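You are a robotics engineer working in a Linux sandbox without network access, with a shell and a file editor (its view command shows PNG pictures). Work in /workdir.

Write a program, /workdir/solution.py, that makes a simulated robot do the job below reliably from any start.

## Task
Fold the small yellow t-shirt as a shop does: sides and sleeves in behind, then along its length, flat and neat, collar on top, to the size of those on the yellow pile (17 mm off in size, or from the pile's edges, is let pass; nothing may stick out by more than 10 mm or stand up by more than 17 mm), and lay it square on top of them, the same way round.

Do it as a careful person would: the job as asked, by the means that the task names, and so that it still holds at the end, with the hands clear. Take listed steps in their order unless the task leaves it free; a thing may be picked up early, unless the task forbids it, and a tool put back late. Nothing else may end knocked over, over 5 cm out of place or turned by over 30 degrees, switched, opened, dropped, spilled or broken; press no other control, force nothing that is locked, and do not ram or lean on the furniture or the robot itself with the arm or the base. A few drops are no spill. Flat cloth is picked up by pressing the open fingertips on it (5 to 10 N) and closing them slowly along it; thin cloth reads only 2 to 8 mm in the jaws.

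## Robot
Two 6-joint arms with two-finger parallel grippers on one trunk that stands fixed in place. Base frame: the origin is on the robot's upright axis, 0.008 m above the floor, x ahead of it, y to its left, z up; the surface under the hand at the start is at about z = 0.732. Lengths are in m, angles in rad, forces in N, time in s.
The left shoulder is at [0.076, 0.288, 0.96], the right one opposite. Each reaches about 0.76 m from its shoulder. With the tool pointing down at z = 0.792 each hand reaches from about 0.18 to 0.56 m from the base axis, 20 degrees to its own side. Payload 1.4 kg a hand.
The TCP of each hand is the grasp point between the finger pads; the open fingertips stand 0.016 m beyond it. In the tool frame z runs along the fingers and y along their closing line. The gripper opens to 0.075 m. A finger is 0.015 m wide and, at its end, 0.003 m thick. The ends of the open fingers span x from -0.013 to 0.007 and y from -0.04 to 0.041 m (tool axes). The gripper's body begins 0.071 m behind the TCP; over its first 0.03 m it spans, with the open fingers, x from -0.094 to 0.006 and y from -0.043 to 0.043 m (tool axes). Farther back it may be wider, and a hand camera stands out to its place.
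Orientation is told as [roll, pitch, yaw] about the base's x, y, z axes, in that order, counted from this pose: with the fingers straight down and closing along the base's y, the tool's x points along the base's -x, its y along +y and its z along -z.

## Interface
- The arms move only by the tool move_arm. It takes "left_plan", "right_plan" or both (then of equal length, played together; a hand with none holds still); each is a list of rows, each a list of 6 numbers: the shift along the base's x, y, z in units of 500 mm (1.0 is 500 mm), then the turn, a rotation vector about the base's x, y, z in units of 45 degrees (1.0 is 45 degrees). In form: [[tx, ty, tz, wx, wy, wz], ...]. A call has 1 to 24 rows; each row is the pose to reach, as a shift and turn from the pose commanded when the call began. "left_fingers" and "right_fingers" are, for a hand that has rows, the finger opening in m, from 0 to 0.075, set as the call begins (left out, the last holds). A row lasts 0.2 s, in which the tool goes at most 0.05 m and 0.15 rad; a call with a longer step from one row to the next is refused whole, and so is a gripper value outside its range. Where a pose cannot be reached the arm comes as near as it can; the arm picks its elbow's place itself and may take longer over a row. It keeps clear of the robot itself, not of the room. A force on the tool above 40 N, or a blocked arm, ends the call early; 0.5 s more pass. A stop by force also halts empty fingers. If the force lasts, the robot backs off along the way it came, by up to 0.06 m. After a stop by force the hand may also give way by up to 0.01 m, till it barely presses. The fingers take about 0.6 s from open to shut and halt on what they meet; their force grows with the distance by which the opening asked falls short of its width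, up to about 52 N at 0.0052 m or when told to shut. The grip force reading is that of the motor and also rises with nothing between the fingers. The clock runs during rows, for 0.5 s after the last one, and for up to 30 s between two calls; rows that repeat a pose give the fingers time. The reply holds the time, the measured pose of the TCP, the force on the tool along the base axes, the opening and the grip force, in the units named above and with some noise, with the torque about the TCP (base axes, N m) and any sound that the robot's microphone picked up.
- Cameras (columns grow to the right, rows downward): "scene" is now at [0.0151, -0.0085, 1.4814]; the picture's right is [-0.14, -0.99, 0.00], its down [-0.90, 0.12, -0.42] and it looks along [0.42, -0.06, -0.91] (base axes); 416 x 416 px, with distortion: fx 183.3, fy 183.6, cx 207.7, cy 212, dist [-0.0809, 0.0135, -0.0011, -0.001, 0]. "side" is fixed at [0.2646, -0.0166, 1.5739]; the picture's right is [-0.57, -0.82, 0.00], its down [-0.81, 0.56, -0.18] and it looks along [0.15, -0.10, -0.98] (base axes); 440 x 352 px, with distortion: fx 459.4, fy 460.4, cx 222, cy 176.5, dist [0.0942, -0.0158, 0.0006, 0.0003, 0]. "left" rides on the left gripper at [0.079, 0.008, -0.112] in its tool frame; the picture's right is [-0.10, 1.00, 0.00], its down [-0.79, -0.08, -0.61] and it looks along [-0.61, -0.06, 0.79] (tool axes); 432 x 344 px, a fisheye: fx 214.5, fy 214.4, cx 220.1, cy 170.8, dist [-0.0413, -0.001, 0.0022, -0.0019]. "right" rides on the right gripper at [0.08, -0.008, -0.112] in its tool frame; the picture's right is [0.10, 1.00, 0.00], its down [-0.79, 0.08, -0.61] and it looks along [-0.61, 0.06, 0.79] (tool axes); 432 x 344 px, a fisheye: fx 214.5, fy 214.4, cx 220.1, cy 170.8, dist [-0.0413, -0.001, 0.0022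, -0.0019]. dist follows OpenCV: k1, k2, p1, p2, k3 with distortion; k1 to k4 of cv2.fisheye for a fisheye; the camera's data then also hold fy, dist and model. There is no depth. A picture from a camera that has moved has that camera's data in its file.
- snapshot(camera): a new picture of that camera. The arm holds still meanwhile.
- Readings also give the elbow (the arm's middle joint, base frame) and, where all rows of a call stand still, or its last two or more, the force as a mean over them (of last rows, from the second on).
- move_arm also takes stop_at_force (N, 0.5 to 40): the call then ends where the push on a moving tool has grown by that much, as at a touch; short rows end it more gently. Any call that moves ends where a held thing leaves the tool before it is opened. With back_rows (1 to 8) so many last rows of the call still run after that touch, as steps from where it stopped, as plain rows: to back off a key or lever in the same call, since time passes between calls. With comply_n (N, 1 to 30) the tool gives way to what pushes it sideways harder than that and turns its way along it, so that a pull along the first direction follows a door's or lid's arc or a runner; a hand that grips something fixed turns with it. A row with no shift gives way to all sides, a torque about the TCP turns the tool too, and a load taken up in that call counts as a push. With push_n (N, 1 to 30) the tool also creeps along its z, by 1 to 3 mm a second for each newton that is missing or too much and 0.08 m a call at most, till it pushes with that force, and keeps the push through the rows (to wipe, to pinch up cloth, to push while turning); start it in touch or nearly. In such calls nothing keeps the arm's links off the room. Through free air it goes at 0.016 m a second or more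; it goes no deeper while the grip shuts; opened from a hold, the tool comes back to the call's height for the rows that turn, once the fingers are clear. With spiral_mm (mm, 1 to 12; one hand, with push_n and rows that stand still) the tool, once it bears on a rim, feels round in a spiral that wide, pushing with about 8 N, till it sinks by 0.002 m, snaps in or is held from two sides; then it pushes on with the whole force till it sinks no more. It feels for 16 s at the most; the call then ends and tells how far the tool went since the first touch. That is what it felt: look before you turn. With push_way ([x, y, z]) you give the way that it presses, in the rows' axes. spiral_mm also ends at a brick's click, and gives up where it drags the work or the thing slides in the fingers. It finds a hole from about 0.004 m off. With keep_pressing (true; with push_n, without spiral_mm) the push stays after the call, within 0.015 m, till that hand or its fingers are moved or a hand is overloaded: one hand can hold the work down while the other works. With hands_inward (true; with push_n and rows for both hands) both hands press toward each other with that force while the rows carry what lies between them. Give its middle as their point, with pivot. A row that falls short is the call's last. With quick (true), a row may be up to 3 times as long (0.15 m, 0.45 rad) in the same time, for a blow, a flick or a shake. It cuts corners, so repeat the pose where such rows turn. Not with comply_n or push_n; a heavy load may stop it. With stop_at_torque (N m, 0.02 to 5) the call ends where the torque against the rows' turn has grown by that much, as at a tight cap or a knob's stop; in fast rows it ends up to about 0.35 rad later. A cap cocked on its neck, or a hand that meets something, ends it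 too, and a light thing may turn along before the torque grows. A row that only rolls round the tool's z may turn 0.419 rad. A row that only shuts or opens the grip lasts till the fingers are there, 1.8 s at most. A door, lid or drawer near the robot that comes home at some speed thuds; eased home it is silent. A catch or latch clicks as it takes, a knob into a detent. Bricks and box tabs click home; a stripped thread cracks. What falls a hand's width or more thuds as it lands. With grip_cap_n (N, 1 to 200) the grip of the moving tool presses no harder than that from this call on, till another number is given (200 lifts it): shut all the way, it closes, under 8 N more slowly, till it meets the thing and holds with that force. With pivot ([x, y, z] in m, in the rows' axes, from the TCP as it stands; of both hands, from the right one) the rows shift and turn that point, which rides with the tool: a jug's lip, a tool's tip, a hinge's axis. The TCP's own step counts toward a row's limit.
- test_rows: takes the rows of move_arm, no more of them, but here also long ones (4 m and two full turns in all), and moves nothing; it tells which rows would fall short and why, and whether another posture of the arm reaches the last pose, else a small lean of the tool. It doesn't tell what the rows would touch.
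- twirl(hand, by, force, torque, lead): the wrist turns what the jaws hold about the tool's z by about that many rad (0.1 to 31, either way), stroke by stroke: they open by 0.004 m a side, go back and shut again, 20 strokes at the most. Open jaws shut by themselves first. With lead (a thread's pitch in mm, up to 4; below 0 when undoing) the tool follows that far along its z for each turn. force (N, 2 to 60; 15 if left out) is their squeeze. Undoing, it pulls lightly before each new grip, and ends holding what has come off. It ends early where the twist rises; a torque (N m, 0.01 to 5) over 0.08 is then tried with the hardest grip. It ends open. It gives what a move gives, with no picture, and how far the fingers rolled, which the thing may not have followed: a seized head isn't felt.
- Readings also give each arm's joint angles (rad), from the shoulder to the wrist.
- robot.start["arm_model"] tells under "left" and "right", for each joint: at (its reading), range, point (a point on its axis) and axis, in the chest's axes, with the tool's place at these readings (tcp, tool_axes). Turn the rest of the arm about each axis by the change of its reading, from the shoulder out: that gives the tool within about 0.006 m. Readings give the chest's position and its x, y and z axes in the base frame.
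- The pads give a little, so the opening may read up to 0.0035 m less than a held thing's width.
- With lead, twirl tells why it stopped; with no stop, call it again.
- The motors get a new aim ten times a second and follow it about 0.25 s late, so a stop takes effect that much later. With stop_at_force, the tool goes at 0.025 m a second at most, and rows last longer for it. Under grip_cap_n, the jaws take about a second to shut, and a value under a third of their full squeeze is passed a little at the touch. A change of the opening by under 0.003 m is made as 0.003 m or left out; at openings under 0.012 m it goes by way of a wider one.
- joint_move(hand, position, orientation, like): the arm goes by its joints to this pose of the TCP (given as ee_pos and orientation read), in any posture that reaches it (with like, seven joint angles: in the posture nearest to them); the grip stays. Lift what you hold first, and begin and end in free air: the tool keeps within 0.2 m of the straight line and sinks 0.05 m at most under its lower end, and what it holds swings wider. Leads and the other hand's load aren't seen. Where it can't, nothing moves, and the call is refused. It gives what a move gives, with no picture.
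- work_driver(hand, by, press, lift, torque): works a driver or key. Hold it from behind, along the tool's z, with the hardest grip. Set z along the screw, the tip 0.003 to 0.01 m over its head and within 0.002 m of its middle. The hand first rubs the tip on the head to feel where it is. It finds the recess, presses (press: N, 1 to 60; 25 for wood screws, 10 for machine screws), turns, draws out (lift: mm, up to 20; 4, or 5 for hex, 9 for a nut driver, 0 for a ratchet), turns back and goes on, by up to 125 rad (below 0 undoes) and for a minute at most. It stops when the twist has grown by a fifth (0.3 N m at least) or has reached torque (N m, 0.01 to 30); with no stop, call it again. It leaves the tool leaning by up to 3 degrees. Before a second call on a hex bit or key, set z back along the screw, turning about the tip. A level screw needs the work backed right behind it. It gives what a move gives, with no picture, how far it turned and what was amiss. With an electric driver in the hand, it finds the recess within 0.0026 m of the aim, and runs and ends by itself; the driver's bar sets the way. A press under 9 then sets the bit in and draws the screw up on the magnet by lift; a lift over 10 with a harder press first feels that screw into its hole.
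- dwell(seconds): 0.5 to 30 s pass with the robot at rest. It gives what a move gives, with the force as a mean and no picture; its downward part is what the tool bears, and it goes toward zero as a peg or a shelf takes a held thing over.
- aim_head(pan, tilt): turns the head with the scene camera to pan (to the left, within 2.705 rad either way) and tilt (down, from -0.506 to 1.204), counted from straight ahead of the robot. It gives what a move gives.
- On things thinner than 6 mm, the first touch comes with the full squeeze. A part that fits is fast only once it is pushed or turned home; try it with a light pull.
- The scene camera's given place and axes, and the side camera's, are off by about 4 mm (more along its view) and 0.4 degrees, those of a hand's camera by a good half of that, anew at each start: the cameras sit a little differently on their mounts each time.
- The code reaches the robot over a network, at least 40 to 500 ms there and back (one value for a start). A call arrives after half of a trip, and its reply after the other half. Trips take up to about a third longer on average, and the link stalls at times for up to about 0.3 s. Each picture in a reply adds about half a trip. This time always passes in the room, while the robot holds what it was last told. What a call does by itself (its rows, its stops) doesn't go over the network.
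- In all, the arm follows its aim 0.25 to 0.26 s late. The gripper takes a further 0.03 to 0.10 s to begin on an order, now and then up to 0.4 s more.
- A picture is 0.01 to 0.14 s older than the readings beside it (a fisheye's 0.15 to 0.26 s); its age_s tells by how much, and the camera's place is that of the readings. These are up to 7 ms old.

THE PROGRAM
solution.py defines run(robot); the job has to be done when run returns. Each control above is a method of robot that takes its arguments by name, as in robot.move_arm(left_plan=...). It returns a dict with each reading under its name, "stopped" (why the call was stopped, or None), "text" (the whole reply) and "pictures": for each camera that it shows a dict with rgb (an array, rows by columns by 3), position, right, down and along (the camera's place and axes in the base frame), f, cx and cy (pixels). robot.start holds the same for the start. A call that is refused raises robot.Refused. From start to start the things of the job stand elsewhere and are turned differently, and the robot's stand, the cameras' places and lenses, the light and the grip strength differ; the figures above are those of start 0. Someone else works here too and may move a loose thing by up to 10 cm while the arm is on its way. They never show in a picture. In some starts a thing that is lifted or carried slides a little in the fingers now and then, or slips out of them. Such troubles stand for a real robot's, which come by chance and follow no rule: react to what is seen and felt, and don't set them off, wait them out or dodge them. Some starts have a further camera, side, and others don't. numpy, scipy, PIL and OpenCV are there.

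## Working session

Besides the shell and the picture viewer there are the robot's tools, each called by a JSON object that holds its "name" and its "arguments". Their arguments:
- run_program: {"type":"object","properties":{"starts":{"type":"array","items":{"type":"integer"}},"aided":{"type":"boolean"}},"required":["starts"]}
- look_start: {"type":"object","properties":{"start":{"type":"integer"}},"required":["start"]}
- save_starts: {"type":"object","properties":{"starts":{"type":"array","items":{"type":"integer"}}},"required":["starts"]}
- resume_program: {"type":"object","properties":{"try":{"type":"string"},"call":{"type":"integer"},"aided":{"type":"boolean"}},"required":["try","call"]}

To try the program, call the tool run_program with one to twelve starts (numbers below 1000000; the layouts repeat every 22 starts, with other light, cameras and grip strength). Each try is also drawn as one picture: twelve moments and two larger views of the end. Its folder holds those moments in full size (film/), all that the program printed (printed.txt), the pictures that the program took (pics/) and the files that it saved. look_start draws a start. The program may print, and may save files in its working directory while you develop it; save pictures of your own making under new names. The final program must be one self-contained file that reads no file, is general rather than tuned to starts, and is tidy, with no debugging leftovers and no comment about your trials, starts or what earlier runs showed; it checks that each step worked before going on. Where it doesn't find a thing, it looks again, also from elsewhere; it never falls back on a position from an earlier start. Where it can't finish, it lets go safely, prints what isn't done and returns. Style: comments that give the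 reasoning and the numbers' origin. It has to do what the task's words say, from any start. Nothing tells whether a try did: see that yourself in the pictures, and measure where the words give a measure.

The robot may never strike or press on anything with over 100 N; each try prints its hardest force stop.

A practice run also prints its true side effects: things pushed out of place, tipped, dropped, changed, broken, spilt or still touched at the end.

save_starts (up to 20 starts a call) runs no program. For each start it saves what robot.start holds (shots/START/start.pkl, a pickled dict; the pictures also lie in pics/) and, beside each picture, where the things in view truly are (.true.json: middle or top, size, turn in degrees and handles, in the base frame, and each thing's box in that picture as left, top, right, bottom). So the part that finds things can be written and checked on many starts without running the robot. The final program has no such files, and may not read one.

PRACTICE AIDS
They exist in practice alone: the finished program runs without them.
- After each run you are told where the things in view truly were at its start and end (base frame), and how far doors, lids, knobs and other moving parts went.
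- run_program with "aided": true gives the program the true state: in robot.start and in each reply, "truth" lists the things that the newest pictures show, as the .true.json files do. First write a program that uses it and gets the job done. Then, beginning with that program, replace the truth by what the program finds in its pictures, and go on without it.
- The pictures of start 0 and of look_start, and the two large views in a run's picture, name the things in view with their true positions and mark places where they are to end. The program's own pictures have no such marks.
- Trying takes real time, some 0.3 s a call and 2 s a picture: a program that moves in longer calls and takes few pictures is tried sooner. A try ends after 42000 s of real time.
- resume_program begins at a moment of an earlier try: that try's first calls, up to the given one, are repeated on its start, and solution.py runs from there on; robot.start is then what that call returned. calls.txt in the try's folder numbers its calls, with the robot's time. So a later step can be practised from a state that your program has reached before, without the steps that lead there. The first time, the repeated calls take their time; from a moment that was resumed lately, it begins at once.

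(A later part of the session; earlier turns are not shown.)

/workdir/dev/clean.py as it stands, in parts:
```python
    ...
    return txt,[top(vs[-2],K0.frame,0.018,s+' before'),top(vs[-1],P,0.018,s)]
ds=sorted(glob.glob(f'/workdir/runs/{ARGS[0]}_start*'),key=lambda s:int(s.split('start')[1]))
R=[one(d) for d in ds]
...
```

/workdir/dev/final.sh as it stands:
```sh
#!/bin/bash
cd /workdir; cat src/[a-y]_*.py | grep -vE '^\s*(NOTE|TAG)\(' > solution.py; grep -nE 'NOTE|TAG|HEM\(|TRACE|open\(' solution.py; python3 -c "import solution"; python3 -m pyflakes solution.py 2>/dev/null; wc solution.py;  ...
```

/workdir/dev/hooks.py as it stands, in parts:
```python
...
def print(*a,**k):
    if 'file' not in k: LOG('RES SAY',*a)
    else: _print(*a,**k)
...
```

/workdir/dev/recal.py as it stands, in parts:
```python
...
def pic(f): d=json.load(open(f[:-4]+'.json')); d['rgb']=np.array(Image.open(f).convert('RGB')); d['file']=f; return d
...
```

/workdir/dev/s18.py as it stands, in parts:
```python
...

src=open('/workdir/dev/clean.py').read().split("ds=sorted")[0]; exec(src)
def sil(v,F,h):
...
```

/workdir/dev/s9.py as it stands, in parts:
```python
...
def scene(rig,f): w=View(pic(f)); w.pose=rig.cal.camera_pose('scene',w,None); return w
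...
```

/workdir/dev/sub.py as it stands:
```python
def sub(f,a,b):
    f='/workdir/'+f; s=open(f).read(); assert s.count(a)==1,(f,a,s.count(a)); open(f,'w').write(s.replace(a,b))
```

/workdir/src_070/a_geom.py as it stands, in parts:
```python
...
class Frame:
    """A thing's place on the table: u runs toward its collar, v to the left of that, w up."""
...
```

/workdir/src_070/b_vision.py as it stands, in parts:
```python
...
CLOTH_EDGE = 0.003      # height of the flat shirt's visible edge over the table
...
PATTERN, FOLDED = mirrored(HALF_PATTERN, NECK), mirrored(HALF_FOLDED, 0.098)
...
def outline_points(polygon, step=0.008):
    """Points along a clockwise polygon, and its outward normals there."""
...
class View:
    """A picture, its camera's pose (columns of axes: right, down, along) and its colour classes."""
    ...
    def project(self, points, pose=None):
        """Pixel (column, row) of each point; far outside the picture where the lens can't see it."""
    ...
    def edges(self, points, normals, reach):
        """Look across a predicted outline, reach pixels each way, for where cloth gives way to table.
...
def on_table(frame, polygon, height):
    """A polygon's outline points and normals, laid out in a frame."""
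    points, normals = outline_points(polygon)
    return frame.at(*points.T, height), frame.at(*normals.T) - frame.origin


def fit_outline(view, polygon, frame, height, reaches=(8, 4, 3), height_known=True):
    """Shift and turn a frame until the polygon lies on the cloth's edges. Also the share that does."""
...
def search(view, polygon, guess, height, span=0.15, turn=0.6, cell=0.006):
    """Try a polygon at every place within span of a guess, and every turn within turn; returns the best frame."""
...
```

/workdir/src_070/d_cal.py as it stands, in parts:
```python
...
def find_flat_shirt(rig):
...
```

{"name": "run_program", "arguments": {"starts": [505368,559664,30264,698888,362825,946617,181681,112828,676125,320801,946038,776767]}}

```text
start 505368: the program ran to its end; ended at 408 s after 210 calls; force stops 0; side effects: none; picture: runs/070_start505368/film.png
truly, at the start (base frame, m): small yellow t-shirt middle [0.57, 0.146, 0.74], its own corners (two of the hem, then the upper outer ends) [[0.367, -0.055, 0.739], [0.315, 0.274, 0.74], [0.643, 0.413, 0.74], [0.722, -0.085, 0.74]], the middle of its top edge [0.77, 0.178, 0.739], 100% lying open
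truly, at the end (base frame, m): small yellow t-shirt middle [0.554, -0.308, 0.792], its own corners (two of the hem, then the upper outer ends) [[0.611, -0.234, 0.785], [0.639, -0.334, 0.784], [0.555, -0.293, 0.784], [0.609, -0.321, 0.793]], the middle of its top edge [0.662, -0.269, 0.781], 28% lying open
The shirt measures 201 x 223 mm, those of the pile 181 x 218 mm; its edges are within 18 mm of theirs.
Not done: laying the shirt square on the pile (its size or its place is farther off than is let pass).

start 559664: the program ran to its end; ended at 412 s after 211 calls; force stops 0; side effects: none; picture: runs/070_start559664/film.png
truly, at the start (base frame, m): small yellow t-shirt middle [0.569, 0.146, 0.733], its own corners (two of the hem, then the upper outer ends) [[0.367, -0.055, 0.733], [0.314, 0.274, 0.733], [0.643, 0.413, 0.734], [0.722, -0.085, 0.734]], the middle of its top edge [0.77, 0.178, 0.733], 100% lying open
truly, at the end (base frame, m): small yellow t-shirt middle [0.552, -0.309, 0.785], its own corners (two of the hem, then the upper outer ends) [[0.601, -0.23, 0.778], [0.634, -0.329, 0.778], [0.55, -0.299, 0.777], [0.606, -0.325, 0.786]], the middle of its top edge [0.66, -0.262, 0.774], 27% lying open
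The shirt measures 187 x 224 mm, those of the pile 181 x 218 mm; its edges are within 11 mm of theirs.
Done.

start 30264: the program ran to its end; ended at 347 s after 202 calls; force stops 0; side effects: none; picture: runs/070_start30264/film.png
truly, at the start (base frame, m): small yellow t-shirt middle [0.523, -0.033, 0.743], its own corners (two of the hem, then the upper outer ends) [[0.318, -0.232, 0.742], [0.269, 0.098, 0.743], [0.599, 0.233, 0.744], [0.673, -0.266, 0.743]], the middle of its top edge [0.723, -0.003, 0.742], 100% lying open; folded yellow t-shirt middle [0.543, -0.463, 0.772], turned -81.0 degrees; folded yellow t-shirt middle [0.554, -0.451, 0.75], turned -84.0 degrees
truly, at the end (base frame, m): small yellow t-shirt middle [0.533, -0.46, 0.794], its own corners (two of the hem, then the upper outer ends) [[0.609, -0.429, 0.789], [0.605, -0.488, 0.787], [0.565, -0.407, 0.792], [0.588, -0.487, 0.798]], the middle of its top edge [0.647, -0.44, 0.784], 28% lying open
The shirt measures 195 x 224 mm, those of the pile 181 x 218 mm; its edges are within 13 mm of theirs.
Done.

start 698888: the program ran to its end; ended at 345 s after 203 calls; force stops 0; side effects: none; picture: runs/070_start698888/film.png
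truly, at the start (base frame, m): small yellow t-shirt middle [0.523, -0.033, 0.736], its own corners (two of the hem, then the upper outer ends) [[0.318, -0.232, 0.735], [0.269, 0.098, 0.736], [0.599, 0.233, 0.737], [0.673, -0.266, 0.736]], the middle of its top edge [0.723, -0.003, 0.735], 100% lying open
truly, at the end (base frame, m): small yellow t-shirt middle [0.519, -0.461, 0.788], its own corners (two of the hem, then the upper outer ends) [[0.586, -0.391, 0.78], [0.596, -0.488, 0.78], [0.521, -0.453, 0.78], [0.572, -0.508, 0.79]], the middle of its top edge [0.631, -0.438, 0.777], 26% lying open
The shirt measures 184 x 222 mm, those of the pile 181 x 218 mm; its edges are within 13 mm of theirs.
Done.

start 362825: the program ran to its end; ended at 400 s after 204 calls; force stops 0; side effects: none; picture: runs/070_start362825/film.png
truly, at the start (base frame, m): small yellow t-shirt middle [0.501, 0.154, 0.747], its own corners (two of the hem, then the upper outer ends) [[0.296, -0.044, 0.746], [0.248, 0.285, 0.747], [0.578, 0.42, 0.747], [0.651, -0.079, 0.747]], the middle of its top edge [0.702, 0.183, 0.746], 100% lying open; folded yellow t-shirt middle [0.5, -0.231, 0.776], turned -101.0 degrees; folded yellow t-shirt middle [0.508, -0.226, 0.754], turned -104.0 degrees
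truly, at the end (base frame, m): small yellow t-shirt middle [0.498, -0.224, 0.798], its own corners (two of the hem, then the upper outer ends) [[0.582, -0.238, 0.794], [0.557, -0.286, 0.791], [0.509, -0.207, 0.794], [0.527, -0.268, 0.803]], the middle of its top edge [0.608, -0.249, 0.788], 28% lying open
The shirt measures 190 x 220 mm, those of the pile 181 x 218 mm; its edges are within 16 mm of theirs.
Done.

start 946617: the program ran to its end; ended at 441 s after 215 calls; force stops 0; side effects: none; picture: runs/070_start946617/film.png
truly, at the start (base frame, m): small yellow t-shirt middle [0.501, 0.154, 0.747], its own corners (two of the hem, then the upper outer ends) [[0.296, -0.044, 0.747], [0.248, 0.285, 0.747], [0.578, 0.42, 0.748], [0.651, -0.079, 0.748]], the middle of its top edge [0.702, 0.183, 0.746], 100% lying open; folded yellow t-shirt middle [0.5, -0.231, 0.776], turned -101.0 degrees; folded yellow t-shirt middle [0.508, -0.226, 0.755], turned -104.0 degrees
truly, at the end (base frame, m): small yellow t-shirt middle [0.498, -0.228, 0.798], its own corners (two of the hem, then the upper outer ends) [[0.579, -0.199, 0.791], [0.569, -0.251, 0.793], [0.549, -0.182, 0.797], [0.536, -0.278, 0.799]], the middle of its top edge [0.616, -0.254, 0.785], 27% lying open
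The shirt measures 178 x 222 mm, those of the pile 181 x 218 mm; its edges are within 11 mm of theirs.
Done.

start 181681: the program ran to its end; ended at 340 s after 182 calls; force stops 0; side effects: none; picture: runs/070_start181681/film.png
truly, at the start (base frame, m): small yellow t-shirt middle [0.449, -0.039, 0.741], its own corners (two of the hem, then the upper outer ends) [[0.208, -0.193, 0.74], [0.226, 0.139, 0.74], [0.576, 0.207, 0.741], [0.55, -0.297, 0.741]], the middle of its top edge [0.651, -0.05, 0.74], 100% lying open; folded yellow t-shirt middle [0.436, -0.504, 0.77], turned -74.0 degrees; folded yellow t-shirt middle [0.446, -0.493, 0.748], turned -77.0 degrees
truly, at the end (base frame, m): small yellow t-shirt middle [0.424, -0.507, 0.793], its own corners (two of the hem, then the upper outer ends) [[0.498, -0.444, 0.786], [0.509, -0.54, 0.786], [0.426, -0.488, 0.785], [0.473, -0.535, 0.797]], the middle of its top edge [0.536, -0.488, 0.782], 27% lying open; folded yellow t-shirt middle [0.436, -0.505, 0.77], turned -75.0 degrees; folded yellow t-shirt middle [0.446, -0.493, 0.748], turned -77.0 degrees
The shirt measures 195 x 218 mm, those of the pile 181 x 218 mm; its edges are within 19 mm of theirs.
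Not done: laying the shirt square on the pile (its size or its place is farther off than is let pass).

start 112828: the program ran to its end; ended at 372 s after 189 calls; force stops 0; side effects: none; picture: runs/070_start112828/film.png
truly, at the start (base frame, m): small yellow t-shirt middle [0.52, -0.101, 0.748], its own corners (two of the hem, then the upper outer ends) [[0.285, -0.263, 0.748], [0.292, 0.07, 0.748], [0.64, 0.149, 0.749], [0.629, -0.355, 0.749]], the middle of its top edge [0.723, -0.105, 0.748], 100% lying open; folded yellow t-shirt middle [0.384, -0.537, 0.777], turned -82.0 degrees; folded yellow t-shirt middle [0.394, -0.53, 0.756], turned -85.0 degrees
truly, at the end (base frame, m): small yellow t-shirt middle [0.377, -0.538, 0.8], its own corners (two of the hem, then the upper outer ends) [[0.447, -0.482, 0.793], [0.45, -0.588, 0.792], [0.374, -0.533, 0.792], [0.433, -0.58, 0.806]], the middle of its top edge [0.492, -0.516, 0.789], 28% lying open; folded yellow t-shirt middle [0.384, -0.537, 0.777], turned -82.0 degrees; folded yellow t-shirt middle [0.394, -0.53, 0.756], turned -85.0 degrees
The shirt measures 184 x 222 mm, those of the pile 181 x 218 mm; its edges are within 8 mm of theirs.
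Done.

start 676125: the program ran to its end; ended at 292 s after 193 calls; force stops 0; side effects: none; picture: runs/070_start676125/film.png
truly, at the start (base frame, m): small yellow t-shirt middle [0.482, 0.057, 0.737], its own corners (two of the hem, then the upper outer ends) [[0.211, -0.032, 0.736], [0.311, 0.286, 0.737], [0.667, 0.264, 0.737], [0.516, -0.218, 0.737]], the middle of its top edge [0.675, -0.004, 0.736], 100% lying open; folded yellow t-shirt middle [0.343, -0.442, 0.766], turned -98.0 degrees; folded yellow t-shirt middle [0.353, -0.441, 0.745], turned -101.0 degrees
truly, at the end (base frame, m): small yellow t-shirt middle [0.336, -0.433, 0.789], its own corners (two of the hem, then the upper outer ends) [[0.414, -0.385, 0.782], [0.407, -0.485, 0.781], [0.37, -0.388, 0.79], [0.385, -0.47, 0.794]], the middle of its top edge [0.45, -0.448, 0.778], 27% lying open; folded yellow t-shirt middle [0.343, -0.442, 0.766], turned -98.0 degrees; folded yellow t-shirt middle [0.353, -0.441, 0.745], turned -101.0 degrees
The shirt measures 178 x 216 mm, those of the pile 181 x 218 mm; its edges are within 11 mm of theirs.
Done.

start 320801: the program ran to its end; ended at 302 s after 186 calls; force stops 0; side effects: none; picture: runs/070_start320801/film.png
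truly, at the start (base frame, m): small yellow t-shirt middle [0.449, -0.004, 0.75], its own corners (two of the hem, then the upper outer ends) [[0.207, -0.155, 0.749], [0.229, 0.178, 0.75], [0.58, 0.24, 0.75], [0.546, -0.263, 0.75]], the middle of its top edge [0.651, -0.017, 0.749], 100% lying open; folded yellow t-shirt middle [0.341, -0.481, 0.779], turned -123.0 degrees; folded yellow t-shirt middle [0.351, -0.478, 0.757], turned -126.0 degrees
truly, at the end (base frame, m): small yellow t-shirt middle [0.339, -0.478, 0.801], its own corners (two of the hem, then the upper outer ends) [[0.422, -0.506, 0.795], [0.391, -0.551, 0.795], [0.355, -0.466, 0.795], [0.352, -0.533, 0.804]], the middle of its top edge [0.426, -0.543, 0.791], 27% lying open; folded yellow t-shirt middle [0.341, -0.481, 0.779], turned -123.0 degrees; folded yellow t-shirt middle [0.351, -0.478, 0.757], turned -126.0 degrees
The shirt measures 191 x 212 mm, those of the pile 181 x 218 mm; its edges are within 9 mm of theirs.
Done.

start 946038: the program ran to its end; ended at 255 s after 169 calls; force stops 0; side effects: none; picture: runs/070_start946038/film.png
truly, at the start (base frame, m): small yellow t-shirt middle [0.437, 0.082, 0.739], its own corners (two of the hem, then the upper outer ends) [[0.175, -0.031, 0.739], [0.246, 0.295, 0.739], [0.603, 0.304, 0.74], [0.495, -0.189, 0.74]], the middle of its top edge [0.635, 0.039, 0.739], 100% lying open; folded yellow t-shirt middle [0.365, -0.341, 0.768], turned -96.0 degrees; folded yellow t-shirt middle [0.375, -0.345, 0.747], turned -99.0 degrees
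truly, at the end (base frame, m): small yellow t-shirt middle [0.359, -0.337, 0.792], its own corners (two of the hem, then the upper outer ends) [[0.44, -0.296, 0.784], [0.439, -0.374, 0.784], [0.355, -0.329, 0.783], [0.404, -0.392, 0.804]], the middle of its top edge [0.47, -0.352, 0.78], 27% lying open; folded yellow t-shirt middle [0.365, -0.341, 0.768], turned -96.0 degrees; folded yellow t-shirt middle [0.375, -0.345, 0.747], turned -99.0 degrees
The shirt measures 186 x 216 mm, those of the pile 181 x 218 mm; its edges are within 7 mm of theirs.
Done.

start 776767: the program ran to its end; ended at 18 s after 14 calls; force stops 0; side effects: none; picture: runs/070_start776767/film.png
truly, at the start (base frame, m): small yellow t-shirt middle [0.483, -0.062, 0.734], its own corners (two of the hem, then the upper outer ends) [[0.211, -0.15, 0.733], [0.313, 0.167, 0.734], [0.669, 0.144, 0.734], [0.515, -0.337, 0.734]], the middle of its top edge [0.676, -0.124, 0.733], 100% lying open; folded yellow t-shirt middle [0.396, -0.555, 0.763], turned -128.0 degrees; folded yellow t-shirt middle [0.405, -0.553, 0.742], turned -131.0 degrees
truly, at the end (base frame, m): small yellow t-shirt middle [0.483, -0.062, 0.734], its own corners (two of the hem, then the upper outer ends) [[0.211, -0.15, 0.733], [0.313, 0.167, 0.734], [0.669, 0.144, 0.734], [0.515, -0.337, 0.734]], the middle of its top edge [0.676, -0.124, 0.733], 100% lying open; folded yellow t-shirt middle [0.396, -0.555, 0.763], turned -128.0 degrees; folded yellow t-shirt middle [0.405, -0.553, 0.742], turned -131.0 degrees
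Not done: folding the sides in, folding along the length, laying the shirt square on the pile (no flat yellow shirt was found).
```

```bash
cd /workdir && cat src/d_cal.py | head -150; ls runs/070_start776767/pics/*.png; python3 - <<'E'
import glob,numpy as np
from PIL import Image
fs=sorted(glob.glob('/workdir/runs/070_start776767/pics/*.png'))
ims=[np.array(Image.open(f).convert('RGB').resize((416,416))) for f in fs][:8]
ims+=[ims[0]*0]*(-len(ims)%4)
Image.fromarray(np.vstack([np.hstack(ims[k:k+4]) for k in range(0,len(ims),4)])).save('/tmp/c.png')
E
```

```text
# ---------------------------------------------------------------------------
# Finding the shirt and the pile
# ---------------------------------------------------------------------------

# Where the head looks for things, in this order: ahead, then to both sides.
GLANCES = [(0.45, 0.0), (0.4, -0.3), (0.4, 0.3), (0.2, -0.5), (0.2, 0.5)]
# Swing from the shirt's bearing, reach, height, pitch, lean and roll: spread over the poses of the work.
CALIBRATION_POSES = [(0.2, 0.40, 0.20, 0.15, 0.0, 0.0), (0.4, 0.52, 0.11, 0.45, 0.1, 0.6),
                     (0.3, 0.33, 0.11, 0.1, -0.3, 1.1), (0.0, 0.42, 0.10, 0.1, 0.2, 0.2),
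                     (0.0, 0.58, 0.12, 0.55, 0.1, -0.4), (-0.45, 0.47, 0.11, 0.1, 0.1, -1.1),
                     (-0.3, 0.30, 0.11, 0.45, 0.2, -1.0), (0.1, 0.26, 0.15, 0.4, -0.1, 0.0)]
# How far a hand's yaw, pitch and lean may be off where the arm can't take the pose asked.
FREE = np.array([0.5, 0.8, 1.3])        # in the air
LOOSE = np.array([0.6, 0.6, 0.5])       # with cloth in the jaws
LEVEL = np.array([0.4, 0.6, 0.01])      # at a pinch, where both fingertips must touch
EXACT = np.array([0.02, 0.75, 0.02])    # sliding cloth, which turns with the hand
STEADY = np.array([0.15, 0.06, 0.08])   # aiming the hand's camera


def first_plan(planner, options):
    """The plan for the first option that the arms can carry out."""
    trouble = Trouble("there is no room to work in")
    for option in options:
        try:
            return planner(option)
        except Trouble as why:
            trouble = why
    raise trouble


def find_flat_shirt(rig):
    for glance in GLANCES:
        rig.face(glance)
        view = rig.look()
        guess = search(view, PATTERN, Frame(0.2, 0.0, rig.cal.table, 0.0), CLOTH_EDGE, 0.7, np.pi, 0.008)
        shirt, share = fit_outline(view, PATTERN, guess, CLOTH_EDGE)
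        if share > 0.5:
            return shirt, view
    raise Trouble("no flat yellow shirt was found")


def calibrate(rig):
    """Find the flat shirt and use it to calibrate the cameras and arms. Returns its frame."""
    def shoot(camera):
        view = rig.look(camera)
        reading = rig.reading(camera) if camera in HANDS else None
        edges = cal.match(view, shirt)
        if edges is not None:
            shots.append((camera, view, reading, edges))
            if reading:
                cal.note_fingertips(camera, view, reading)
        return view

    for _ in range(3):
        cal = rig.cal = Calibration()
        shirt = find_flat_shirt(rig)[0]
        middle, shots = shirt.at(0.23, 0.0), []
        for aside in (-0.45, 0.25, -0.1):
            rig.face(middle + [0.0, aside, 0.0])
            before = shoot("scene")
        for hand in HANDS:
            side = SIDE[hand]
            for k, (swing, reach, height, pitch, lean, roll) in enumerate(CALIBRATION_POSES):
                arm = Frame(*shoulder(hand)[:2], cal.table, bearing(hand, middle) + side * swing)
                axes = aim(arm.yaw, pitch, side * lean) @ rot_z(side * roll)
                # A pose too close to the beam is taken farther out, or not at all.
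                tips = [tip for tip in arm.at(reach + np.array([0.0, 0.04, 0.08]), 0.0, height)
                        if rig.room(hand, tip, axes).min() > -0.05]
                if tips:
                    rig.travel({hand: (tips[0], axes)})
                    shoot(hand)
                if k == 0:      # the first pose is high; the low ones need the arm's worst error known
                    shirt = cal.solve(shots, shirt)[0]
            rig.park([hand])
        shirt, misfit = cal.solve(shots, shirt)
        cameras, before.pose = [shot[0] for shot in shots], cal.camera_pose("scene", before, None)
        if misfit < 1.0 and min(map(cameras.count, HANDS)) >= 4 and not disturbed(before, rig.look(), cal.table):
            return shirt
    raise Trouble("the cameras and arms could not be calibrated")


def look_from_above(rig, thing):
    """A hand camera's picture from straight over a folded shirt, which shows its outline and not its sides."""
    def plan(option):
        back, hand, heading = option
        # So placed, the camera has the shirt's width just between the fingers and the picture's rim.
        # That stays so if, for want of reach, the hand is swung back about the shirt's near end.
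        end = Frame(*thing.origin, wrap(2 * thing.yaw) / 2).moved(-0.115, 0.0)
        tip = end.at(*rot_y(-back) @ [0.155, 0.02 * heading, 0.215])
        return {hand: rig.ease(hand, tip, (end.yaw + heading * np.pi / 2, -0.03, -(0.4 + back) * heading), STEADY)}

    goal = first_plan(plan, [(back, hand, heading * SIDE[hand]) for back in np.arange(0.0, 0.9, 0.15)
                             for hand in by_nearness(thing.origin) for heading in (1, -1)])
    rig.travel(goal, fingers=OPEN)
    view = rig.look(*goal)
    view.warmth[:] = 1.0        # nothing hides the cloth from here: all that isn't yellow lies beyond its edge
    rig.park()
    return view


def fit_pile(view, guess):
    """The top shirt's frame and the share of its outline seen. Its size in the picture tells its height."""
    places = [search(view, FOLDED, guess.moved(0, 0, k * np.pi / 2), PILE_EDGE, 0.12, 0.8, 0.004) for k in range(4)]
    fits = [fit_outline(view, FOLDED, place, PILE_EDGE, (16, 8, 4), height_known=False) for place in places]
    return max(fits, key=lambda fit: fit[1])


def find_pile(rig):
    """Find the pile with the head, near where it was if that is known, and measure it from above."""
    facing, tries = rig.facing, [(rig.pile.origin, 0.12)] if rig.pile else []
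    for spot, span in tries + [(glance, 0.4) for glance in GLANCES[1:]]:
        rig.face(spot)
        # From the head the pile's top and sides are one patch, which is centred at about half its height.
        guess = search(rig.look(), FOLDED, Frame(*spot[:2], rig.cal.table, 0.0), 0.02, span, np.pi / 2, 0.008)
        guess = guess.moved(0, 0, w=0.04)
        try:
            pile, share = fit_pile(look_from_above(rig, guess), guess)
        except Trouble:
            continue
        NOTE("pile", share * 100, (rig.pile.local(pile.origin) if rig.pile else pile.origin) * 1e3, np.degrees(pile.yaw))
        if share > 0.78 and 0.015 < pile.origin[2] - rig.cal.table < 0.1:
            rig.pile = pile
            rig.face(facing)
            return
    raise Trouble("the yellow pile was not found")


def look_for(rig, spot, locate):
    """locate(view, span) on a picture from the head; failing that, with the head turned and over a wider span."""
    def attempt(aside):
        if aside is not None:
            rig.face(spot + [0.0, aside, 0.0])
        view = rig.look()
        # Between the pile's rim and its print, no table should show.
        if np.mean(view.classes(rig.pile.at(*outline_points(0.8 * FOLDED)[0].T, PILE_EDGE)) < 0) > 0.2:
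            print("The pile has been moved; looking for it again.")
            find_pile(rig)
            view = rig.look()
        return locate(view, 0.15 if aside is None else 0.22)

    return first_plan(attempt, (None, 0.0, 0.25, -0.25))
runs/070_start776767/pics/000_left.png
runs/070_start776767/pics/000_right.png
runs/070_start776767/pics/000_scene.png
runs/070_start776767/pics/000_side.png
runs/070_start776767/pics/003_scene.png
runs/070_start776767/pics/005_scene.png
runs/070_start776767/pics/007_scene.png
runs/070_start776767/pics/009_scene.png
runs/070_start776767/pics/011_scene.png
```

View /tmp/c.png

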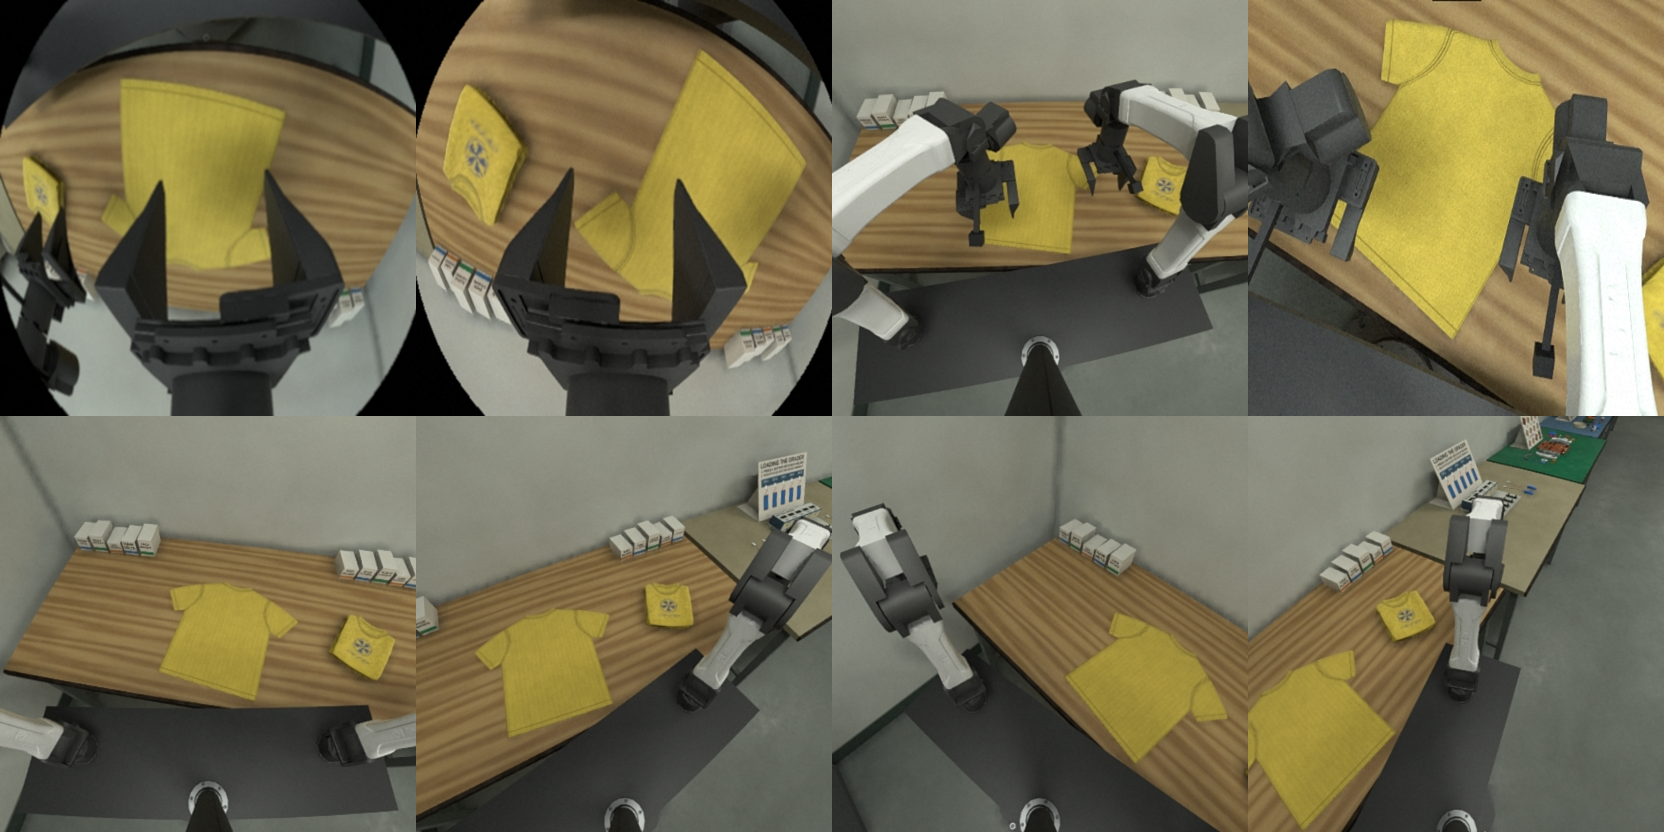

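```bash
cd /workdir && cat > /tmp/t.py <<'E'
import sys
sys.argv=['x']
exec(open('/workdir/dev/clean.py').read().split("ds=sorted")[0])
ims=[]
for f in sorted(glob.glob('/workdir/runs/070_start776767/pics/*scene.png'))[1:5]:
    v=View(pic(f))
    g=search(v,PATTERN,Frame(0.2,0,0.738,0),CLOTH_EDGE,0.7,np.pi,0.008)
    s,sh=fit_outline(v,PATTERN,g,CLOTH_EDGE); print(g.origin,g.yaw,s.origin,s.yaw,sh, [len(v.edges(*on_table(s,PATTERN,CLOTH_EDGE),r)[0]) for r in (8,4,3)],len(outline_points(PATTERN)[0]))
    s2,sh=fit_outline(v,PATTERN,g,CLOTH_EDGE,height_known=False); print('   free height',s2.origin,sh)
    a=np.zeros_like(v.lens['rgb']); a[v.warmth>0.35]=(120,70,20); a[v.yellow>0]=(255,255,0)
    for p in v.project(on_table(s,PATTERN,CLOTH_EDGE)[0]): cv2.circle(a,(int(p[0]),int(p[1])),0,(255,0,0))
    ims.append(a)
Image.fromarray(np.hstack(ims)).save('/tmp/c.png')
E
python3 /tmp/t.py
```

```text
[0.25802696 0.01034429 0.738     ] -0.2999999999999998 [0.26499866 0.01309081 0.738     ] -0.31531095816902166 0.48292682926829267 [199, 199, 198] 205
   free height [0.2705546  0.00907557 0.72078408] 0.9853658536585366
[0.25802696 0.00234429 0.738     ] -0.2999999999999998 [0.26351077 0.00476806 0.738     ] -0.309525372482914 0.375609756097561 [199, 199, 199] 205
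   free height [0.2700438  0.0044513  0.72094582] 0.9902439024390244
[0.25802696 0.01034429 0.738     ] -0.2999999999999998 [0.2635499 0.0182082 0.738    ] -0.3165157616892386 0.47804878048780486 [199, 199, 198] 205
   free height [0.26971728 0.0130059  0.7188794 ] 0.9902439024390244
[ 0.25802696 -0.00565571  0.738     ] -0.2999999999999998 [0.26118743 0.00446264 0.738     ] -0.3118827978242617 0.4195121951219512 [163, 163, 135] 205
   free height [0.26771714 0.0015077  0.71968015] 0.8146341463414634
```

View /tmp/c.png

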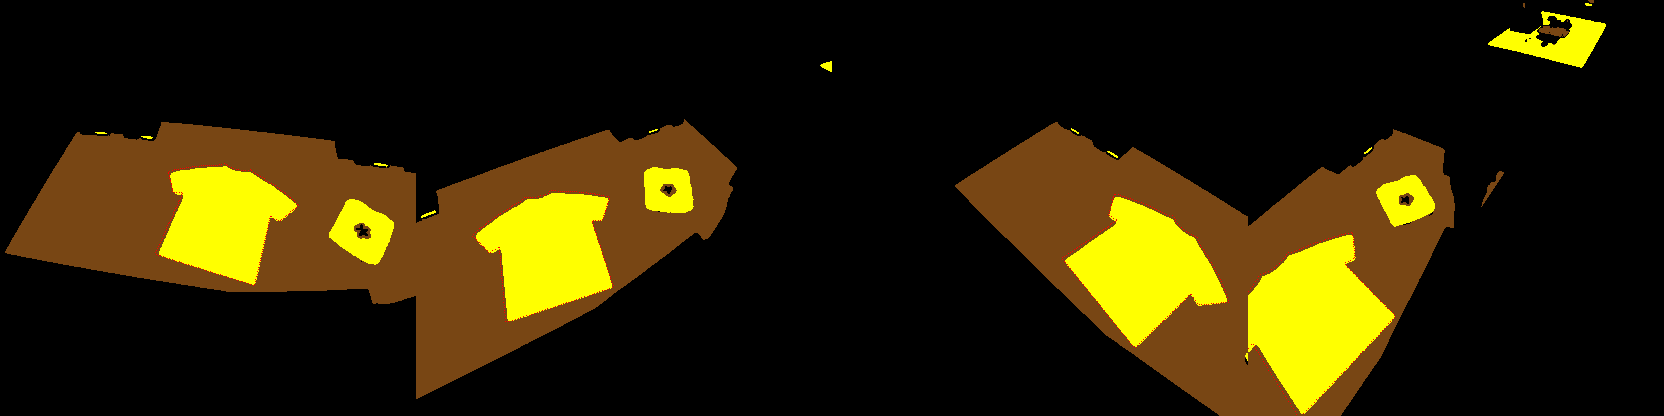

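```bash
cd /workdir && grep -n "find_flat_shirt" src/*.py && python3 - <<'E'
exec(open('dev/sub.py').read())
sub('src/d_cal.py',"""        shirt, share = fit_outline(view, PATTERN, guess, CLOTH_EDGE)
        if share > 0.5:
            return shirt, view
""","""        # Before calibration the table may seem 2 cm nearer or farther, so the shape is judged at a free size.
        if fit_outline(view, PATTERN, guess, CLOTH_EDGE, height_known=False)[1] > 0.5:
            return fit_outline(view, PATTERN, guess, CLOTH_EDGE)[0]
""")
sub('src/d_cal.py',"shirt = find_flat_shirt(rig)[0]","shirt = find_flat_shirt(rig)")
E
cat dev/recal.py; nproc; grep -n "share [<>]\|share\b.*[<>] 0\." src/*.py
```

```text
src/d_cal.py:33:def find_flat_shirt(rig):
src/d_cal.py:58:        shirt = find_flat_shirt(rig)[0]
"""recal.py RUN START : replay the calibration on a try's saved pictures"""
exec(open('/workdir/dev/ld.py').read())
import json
def NOTE(*a): print(*a)
def pic(f): d=json.load(open(f[:-4]+'.json')); d['rgb']=np.array(Image.open(f).convert('RGB')); d['file']=f; return d
S0=pickle.load(open('/workdir/shots/0/start.pkl','rb')); MOUNT={}
for h in HANDS:
    A=Rotation.from_euler('xyz',S0[h+'_orientation']).as_matrix()@DOWN; p,R=View(S0['pictures'][h]).told; MOUNT[h]=(A.T@(p-S0[h+'_ee_pos']),A.T@R)
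class Fake(Rig):
    def __init__(s,d):
        s.files=[f for f in sorted(glob.glob(d+'/pics/*.png')) if '/000_' not in f]; s.cal=Calibration(); s.pile=None; s.rd={}; s.views=[]
    def face(s,p): pass
    def travel(s,*a,**k): pass
    def park(s,*a): pass
    def reading(s,h): return s.rd[h]
    def look(s,camera='scene'):
        while camera not in s.files[0]: s.files.pop(0)
        v=View(pic(s.files.pop(0))); s.views.append(v)
        if camera in HANDS: A=rot(rot_vector(v.told[1]@MOUNT[camera][1].T)); s.rd[camera]=(v.told[0]-A@MOUNT[camera][0],A)
        v.pose=s.cal.camera_pose(camera,v,s.rd.get(camera)); return v
if __name__=='__main__':
    rig=Fake(f'/workdir/runs/{sys.argv[1]}_start{sys.argv[2]}')
    m,so,di=Calibration.match,Calibration.solve,disturbed
    def match(v,s): r=m(v,s); print(os.path.basename(v.lens['file'])[:5],r and len(r[0]),end=' '); return r
    def solve(s,*a): r=so(s,*a); print('misfit %.2f'%r[1]); return r
    def disturbed(*a): print('disturbed',di(*a)); raise KeyError
    Calibration.match,Calibration.solve=staticmethod(match),solve
    try: calibrate(rig)
    except (KeyError,Trouble): pass
2
src/d_cal.py:123:        if share > 0.78 and 0.015 < pile.origin[2] - rig.cal.table < 0.1:
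src/f_fold.py:111:        if share < 0.2:
src/f_fold.py:192:        arc.append(shoulder_poses(rig, middle, v, height, 0.1 + 0.9 * over, FREE if share < 0.5 else LOOSE))
src/g_place.py:82:    if share < 0.3:
```

```bash
cd /workdir && dev/final.sh && mkdir -p old/r && mv runs/070_start776767 old/r/ && python3 dev/clean.py 070 | grep -v '^packet'; python3 dev/s16.py 070; python3 dev/steer.py 070
```

```text
 1515 10420 78597 solution.py
30264 pile [ 546 -465  780] -80.6 | du   1 dv   3 yaw  1.9 | size 224 x 167/194 (before 223 x 173/186 slant 0.38 emb [-2 -1]) emb [-6 -3] off 7
112828 pile [ 384 -539  787] -82.0 | du   4 dv  -1 yaw  1.4 | size 222 x 178/184 (before 224 x 174/190 slant 0.48 emb [-3  5]) emb [-6  3] off 8
181681 pile [ 436 -505  774] -73.9 | du  -3 dv  -3 yaw -5.1 | size 218 x 169/195 (before 221 x 169/185 slant 0.46 emb [-8  0]) emb [-9 -1] off 13
320801 pile [ 343 -479  785] -123.1 | du   4 dv   1 yaw -1.6 | size 212 x 171/191 (before 218 x 171/190 slant 0.42 emb [-3  0]) emb [-7 -1] off 9
362825 pile [ 500 -229  784] -100.9 | du   5 dv   4 yaw -2.1 | size 220 x 166/190 (before 217 x 167/186 slant 0.45 emb [0 6]) emb [-7  1] off 10
505368 pile [ 574 -310  777] -69.3 | du  -6 dv   6 yaw  1.0 | size 223 x 170/201 (before 225 x 174/195 slant 0.41 emb [-3 -3]) emb [-10  -8] off 11
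559664 pile [ 575 -312  773] -69.6 | du  -6 dv   4 yaw  1.4 | size 224 x 166/187 (before 226 x 173/188 slant 0.42 emb [-2  0]) emb [-4 -3] off 11
676125 pile [ 346 -441  775] -98.1 | du   0 dv   5 yaw  2.7 | size 216 x 170/178 (before 222 x 167/180 slant 0.47 emb [-3  0]) emb [-5 -4] off 13
698888 pile [ 546 -464  775] -80.5 | du -11 dv   4 yaw  0.7 | size 222 x 166/184 (before 220 x 170/176 slant 0.40 emb [-5  0]) emb [-9 -1] off 14
946038 pile [ 369 -341  777] -95.9 | du   2 dv   1 yaw  0.3 | size 216 x 169/186 (before 222 x 171/181 slant 0.49 emb [-7  0]) emb [-7 -3] off 4
946617 pile [ 502 -230  784] -100.9 | du   7 dv   0 yaw -1.4 | size 223 x 168/178 (before 225 x 161/180 slant 0.34 emb [3 2]) emb [-2 -3] off 11
/070_start112828 pile [216. 180.] over fold,right,collar,left [1. 4. 9. 3.] max 9 size+ [ 6. 11.]
/070_start181681 pile [217. 180.] over fold,right,collar,left [10. 14.  3.  0.] max 14 size+ [15.  4.]
s/070_start30264 pile [218. 182.] over fold,right,collar,left [ 3.  0.  3. 10.] max 10 size+ [10.  6.]
/070_start320801 pile [217. 180.] over fold,right,collar,left [-3.  5.  5.  5.] max 5 size+ [11. -2.]
/070_start362825 pile [217. 180.] over fold,right,collar,left [-1.  2.  8.  6.] max 8 size+ [8. 6.]
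/070_start505368 pile [218. 182.] over fold,right,collar,left [12.  1. -2. 16.] max 16 size+ [17. 10.]
/070_start559664 pile [218. 182.] over fold,right,collar,left [10. -4.  0.  7.] max 10 size+ [ 3. 10.]
/070_start676125 pile [217. 180.] over fold,right,collar,left [ 1. -5.  5.  7.] max 7 size+ [-0.  5.]
/070_start698888 pile [218. 181.] over fold,right,collar,left [15. -4. -8.  8.] max 15 size+ [4. 7.]
/070_start946038 pile [215. 180.] over fold,right,collar,left [1. 2. 4. 6.] max 6 size+ [8. 4.]
/070_start946617 pile [216. 180.] over fold,right,collar,left [ 0.  0. 14. -2.] max 14 size+ [ 0. 10.]
070_start30264 100:-35/  3  85:-76/-28  51:-51/-21  19:-29/-10   6:-17/ -4  -6:  3/  5 | emb  -2   2  1.0 out   2   2  1.9 y0 -1.7
070_start112828 103:-37/ -6  76:-34/ -7  49:-42/-15  18:-22/ -9   7: -9/ -4  -3: -3/ -2 | emb  -2  -4 -3.4 out   2  -4  1.4 y0 -4.5
070_start181681 100:-39/-23  78: 49/ 33  54:-21/  1  26:-25/ -5   7:-29/ -9  -8:  8/  6 | emb  -5   0 -7.1 out  -5  -0 -5.1 y0 -4.5
070_start320801 101:-39/-11  69:-19/ -7  41:-25/-14  10:  7/  2  -4: -1/  0 | emb   0   1 -4.3 out   3  -1 -1.6 y0 -3.4
070_start362825  87:-37/ 16  95:-118/-41  70:-105/-47  30:-57/-29   6: -8/ -4  -3:  2/  1 | emb  -2   1 -3.5 out   6   0 -2.1 y0 -0.7
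070_start505368 100:-33/ -6  72:-31/ -4  44:-47/-17  14:-28/ -8  -9:  9/ 13 | emb  -9  10 -1.0 out  -1   9  1.0 y0 -0.5
070_start559664  99:-33/  7  88:-80/-30  52:-58/-22  19:-32/ -9   7:-21/ -3  -8:  7/ 11 | emb  -6   6  2.5 out  -2   6  1.4 y0 2.3
070_start676125 103:-41/-12  73:-12/  2  47:-35/-13  15: -9/ -4   8: -3/ -2  -4: -0/ -0 | emb  -1   1 -1.9 out   3   3  2.7 y0 -4.4
070_start698888 100:-32/ -6  74:-34/ -9  44:-42/-17  17:-22/ -6   7:-24/ -5 -11: 16/ 17 | emb  -9  13 -0.2 out  -5  10  0.7 y0 -2.8
070_start946038  98:-42/ -9  70:-34/-16  39:-18/-11  11: 12/  6  -5: -4/ -1 | emb   0  -1 -2.9 out   2  -0  0.3 y0 -4.2
070_start946617  91:-36/ 20 104:-122/-32  81:-121/-49  42:-97/-48   3:-14/-10  -5: -6/ -5 | emb  -2  -5 -3.5 out   5  -4 -1.4 y0 0.3
```

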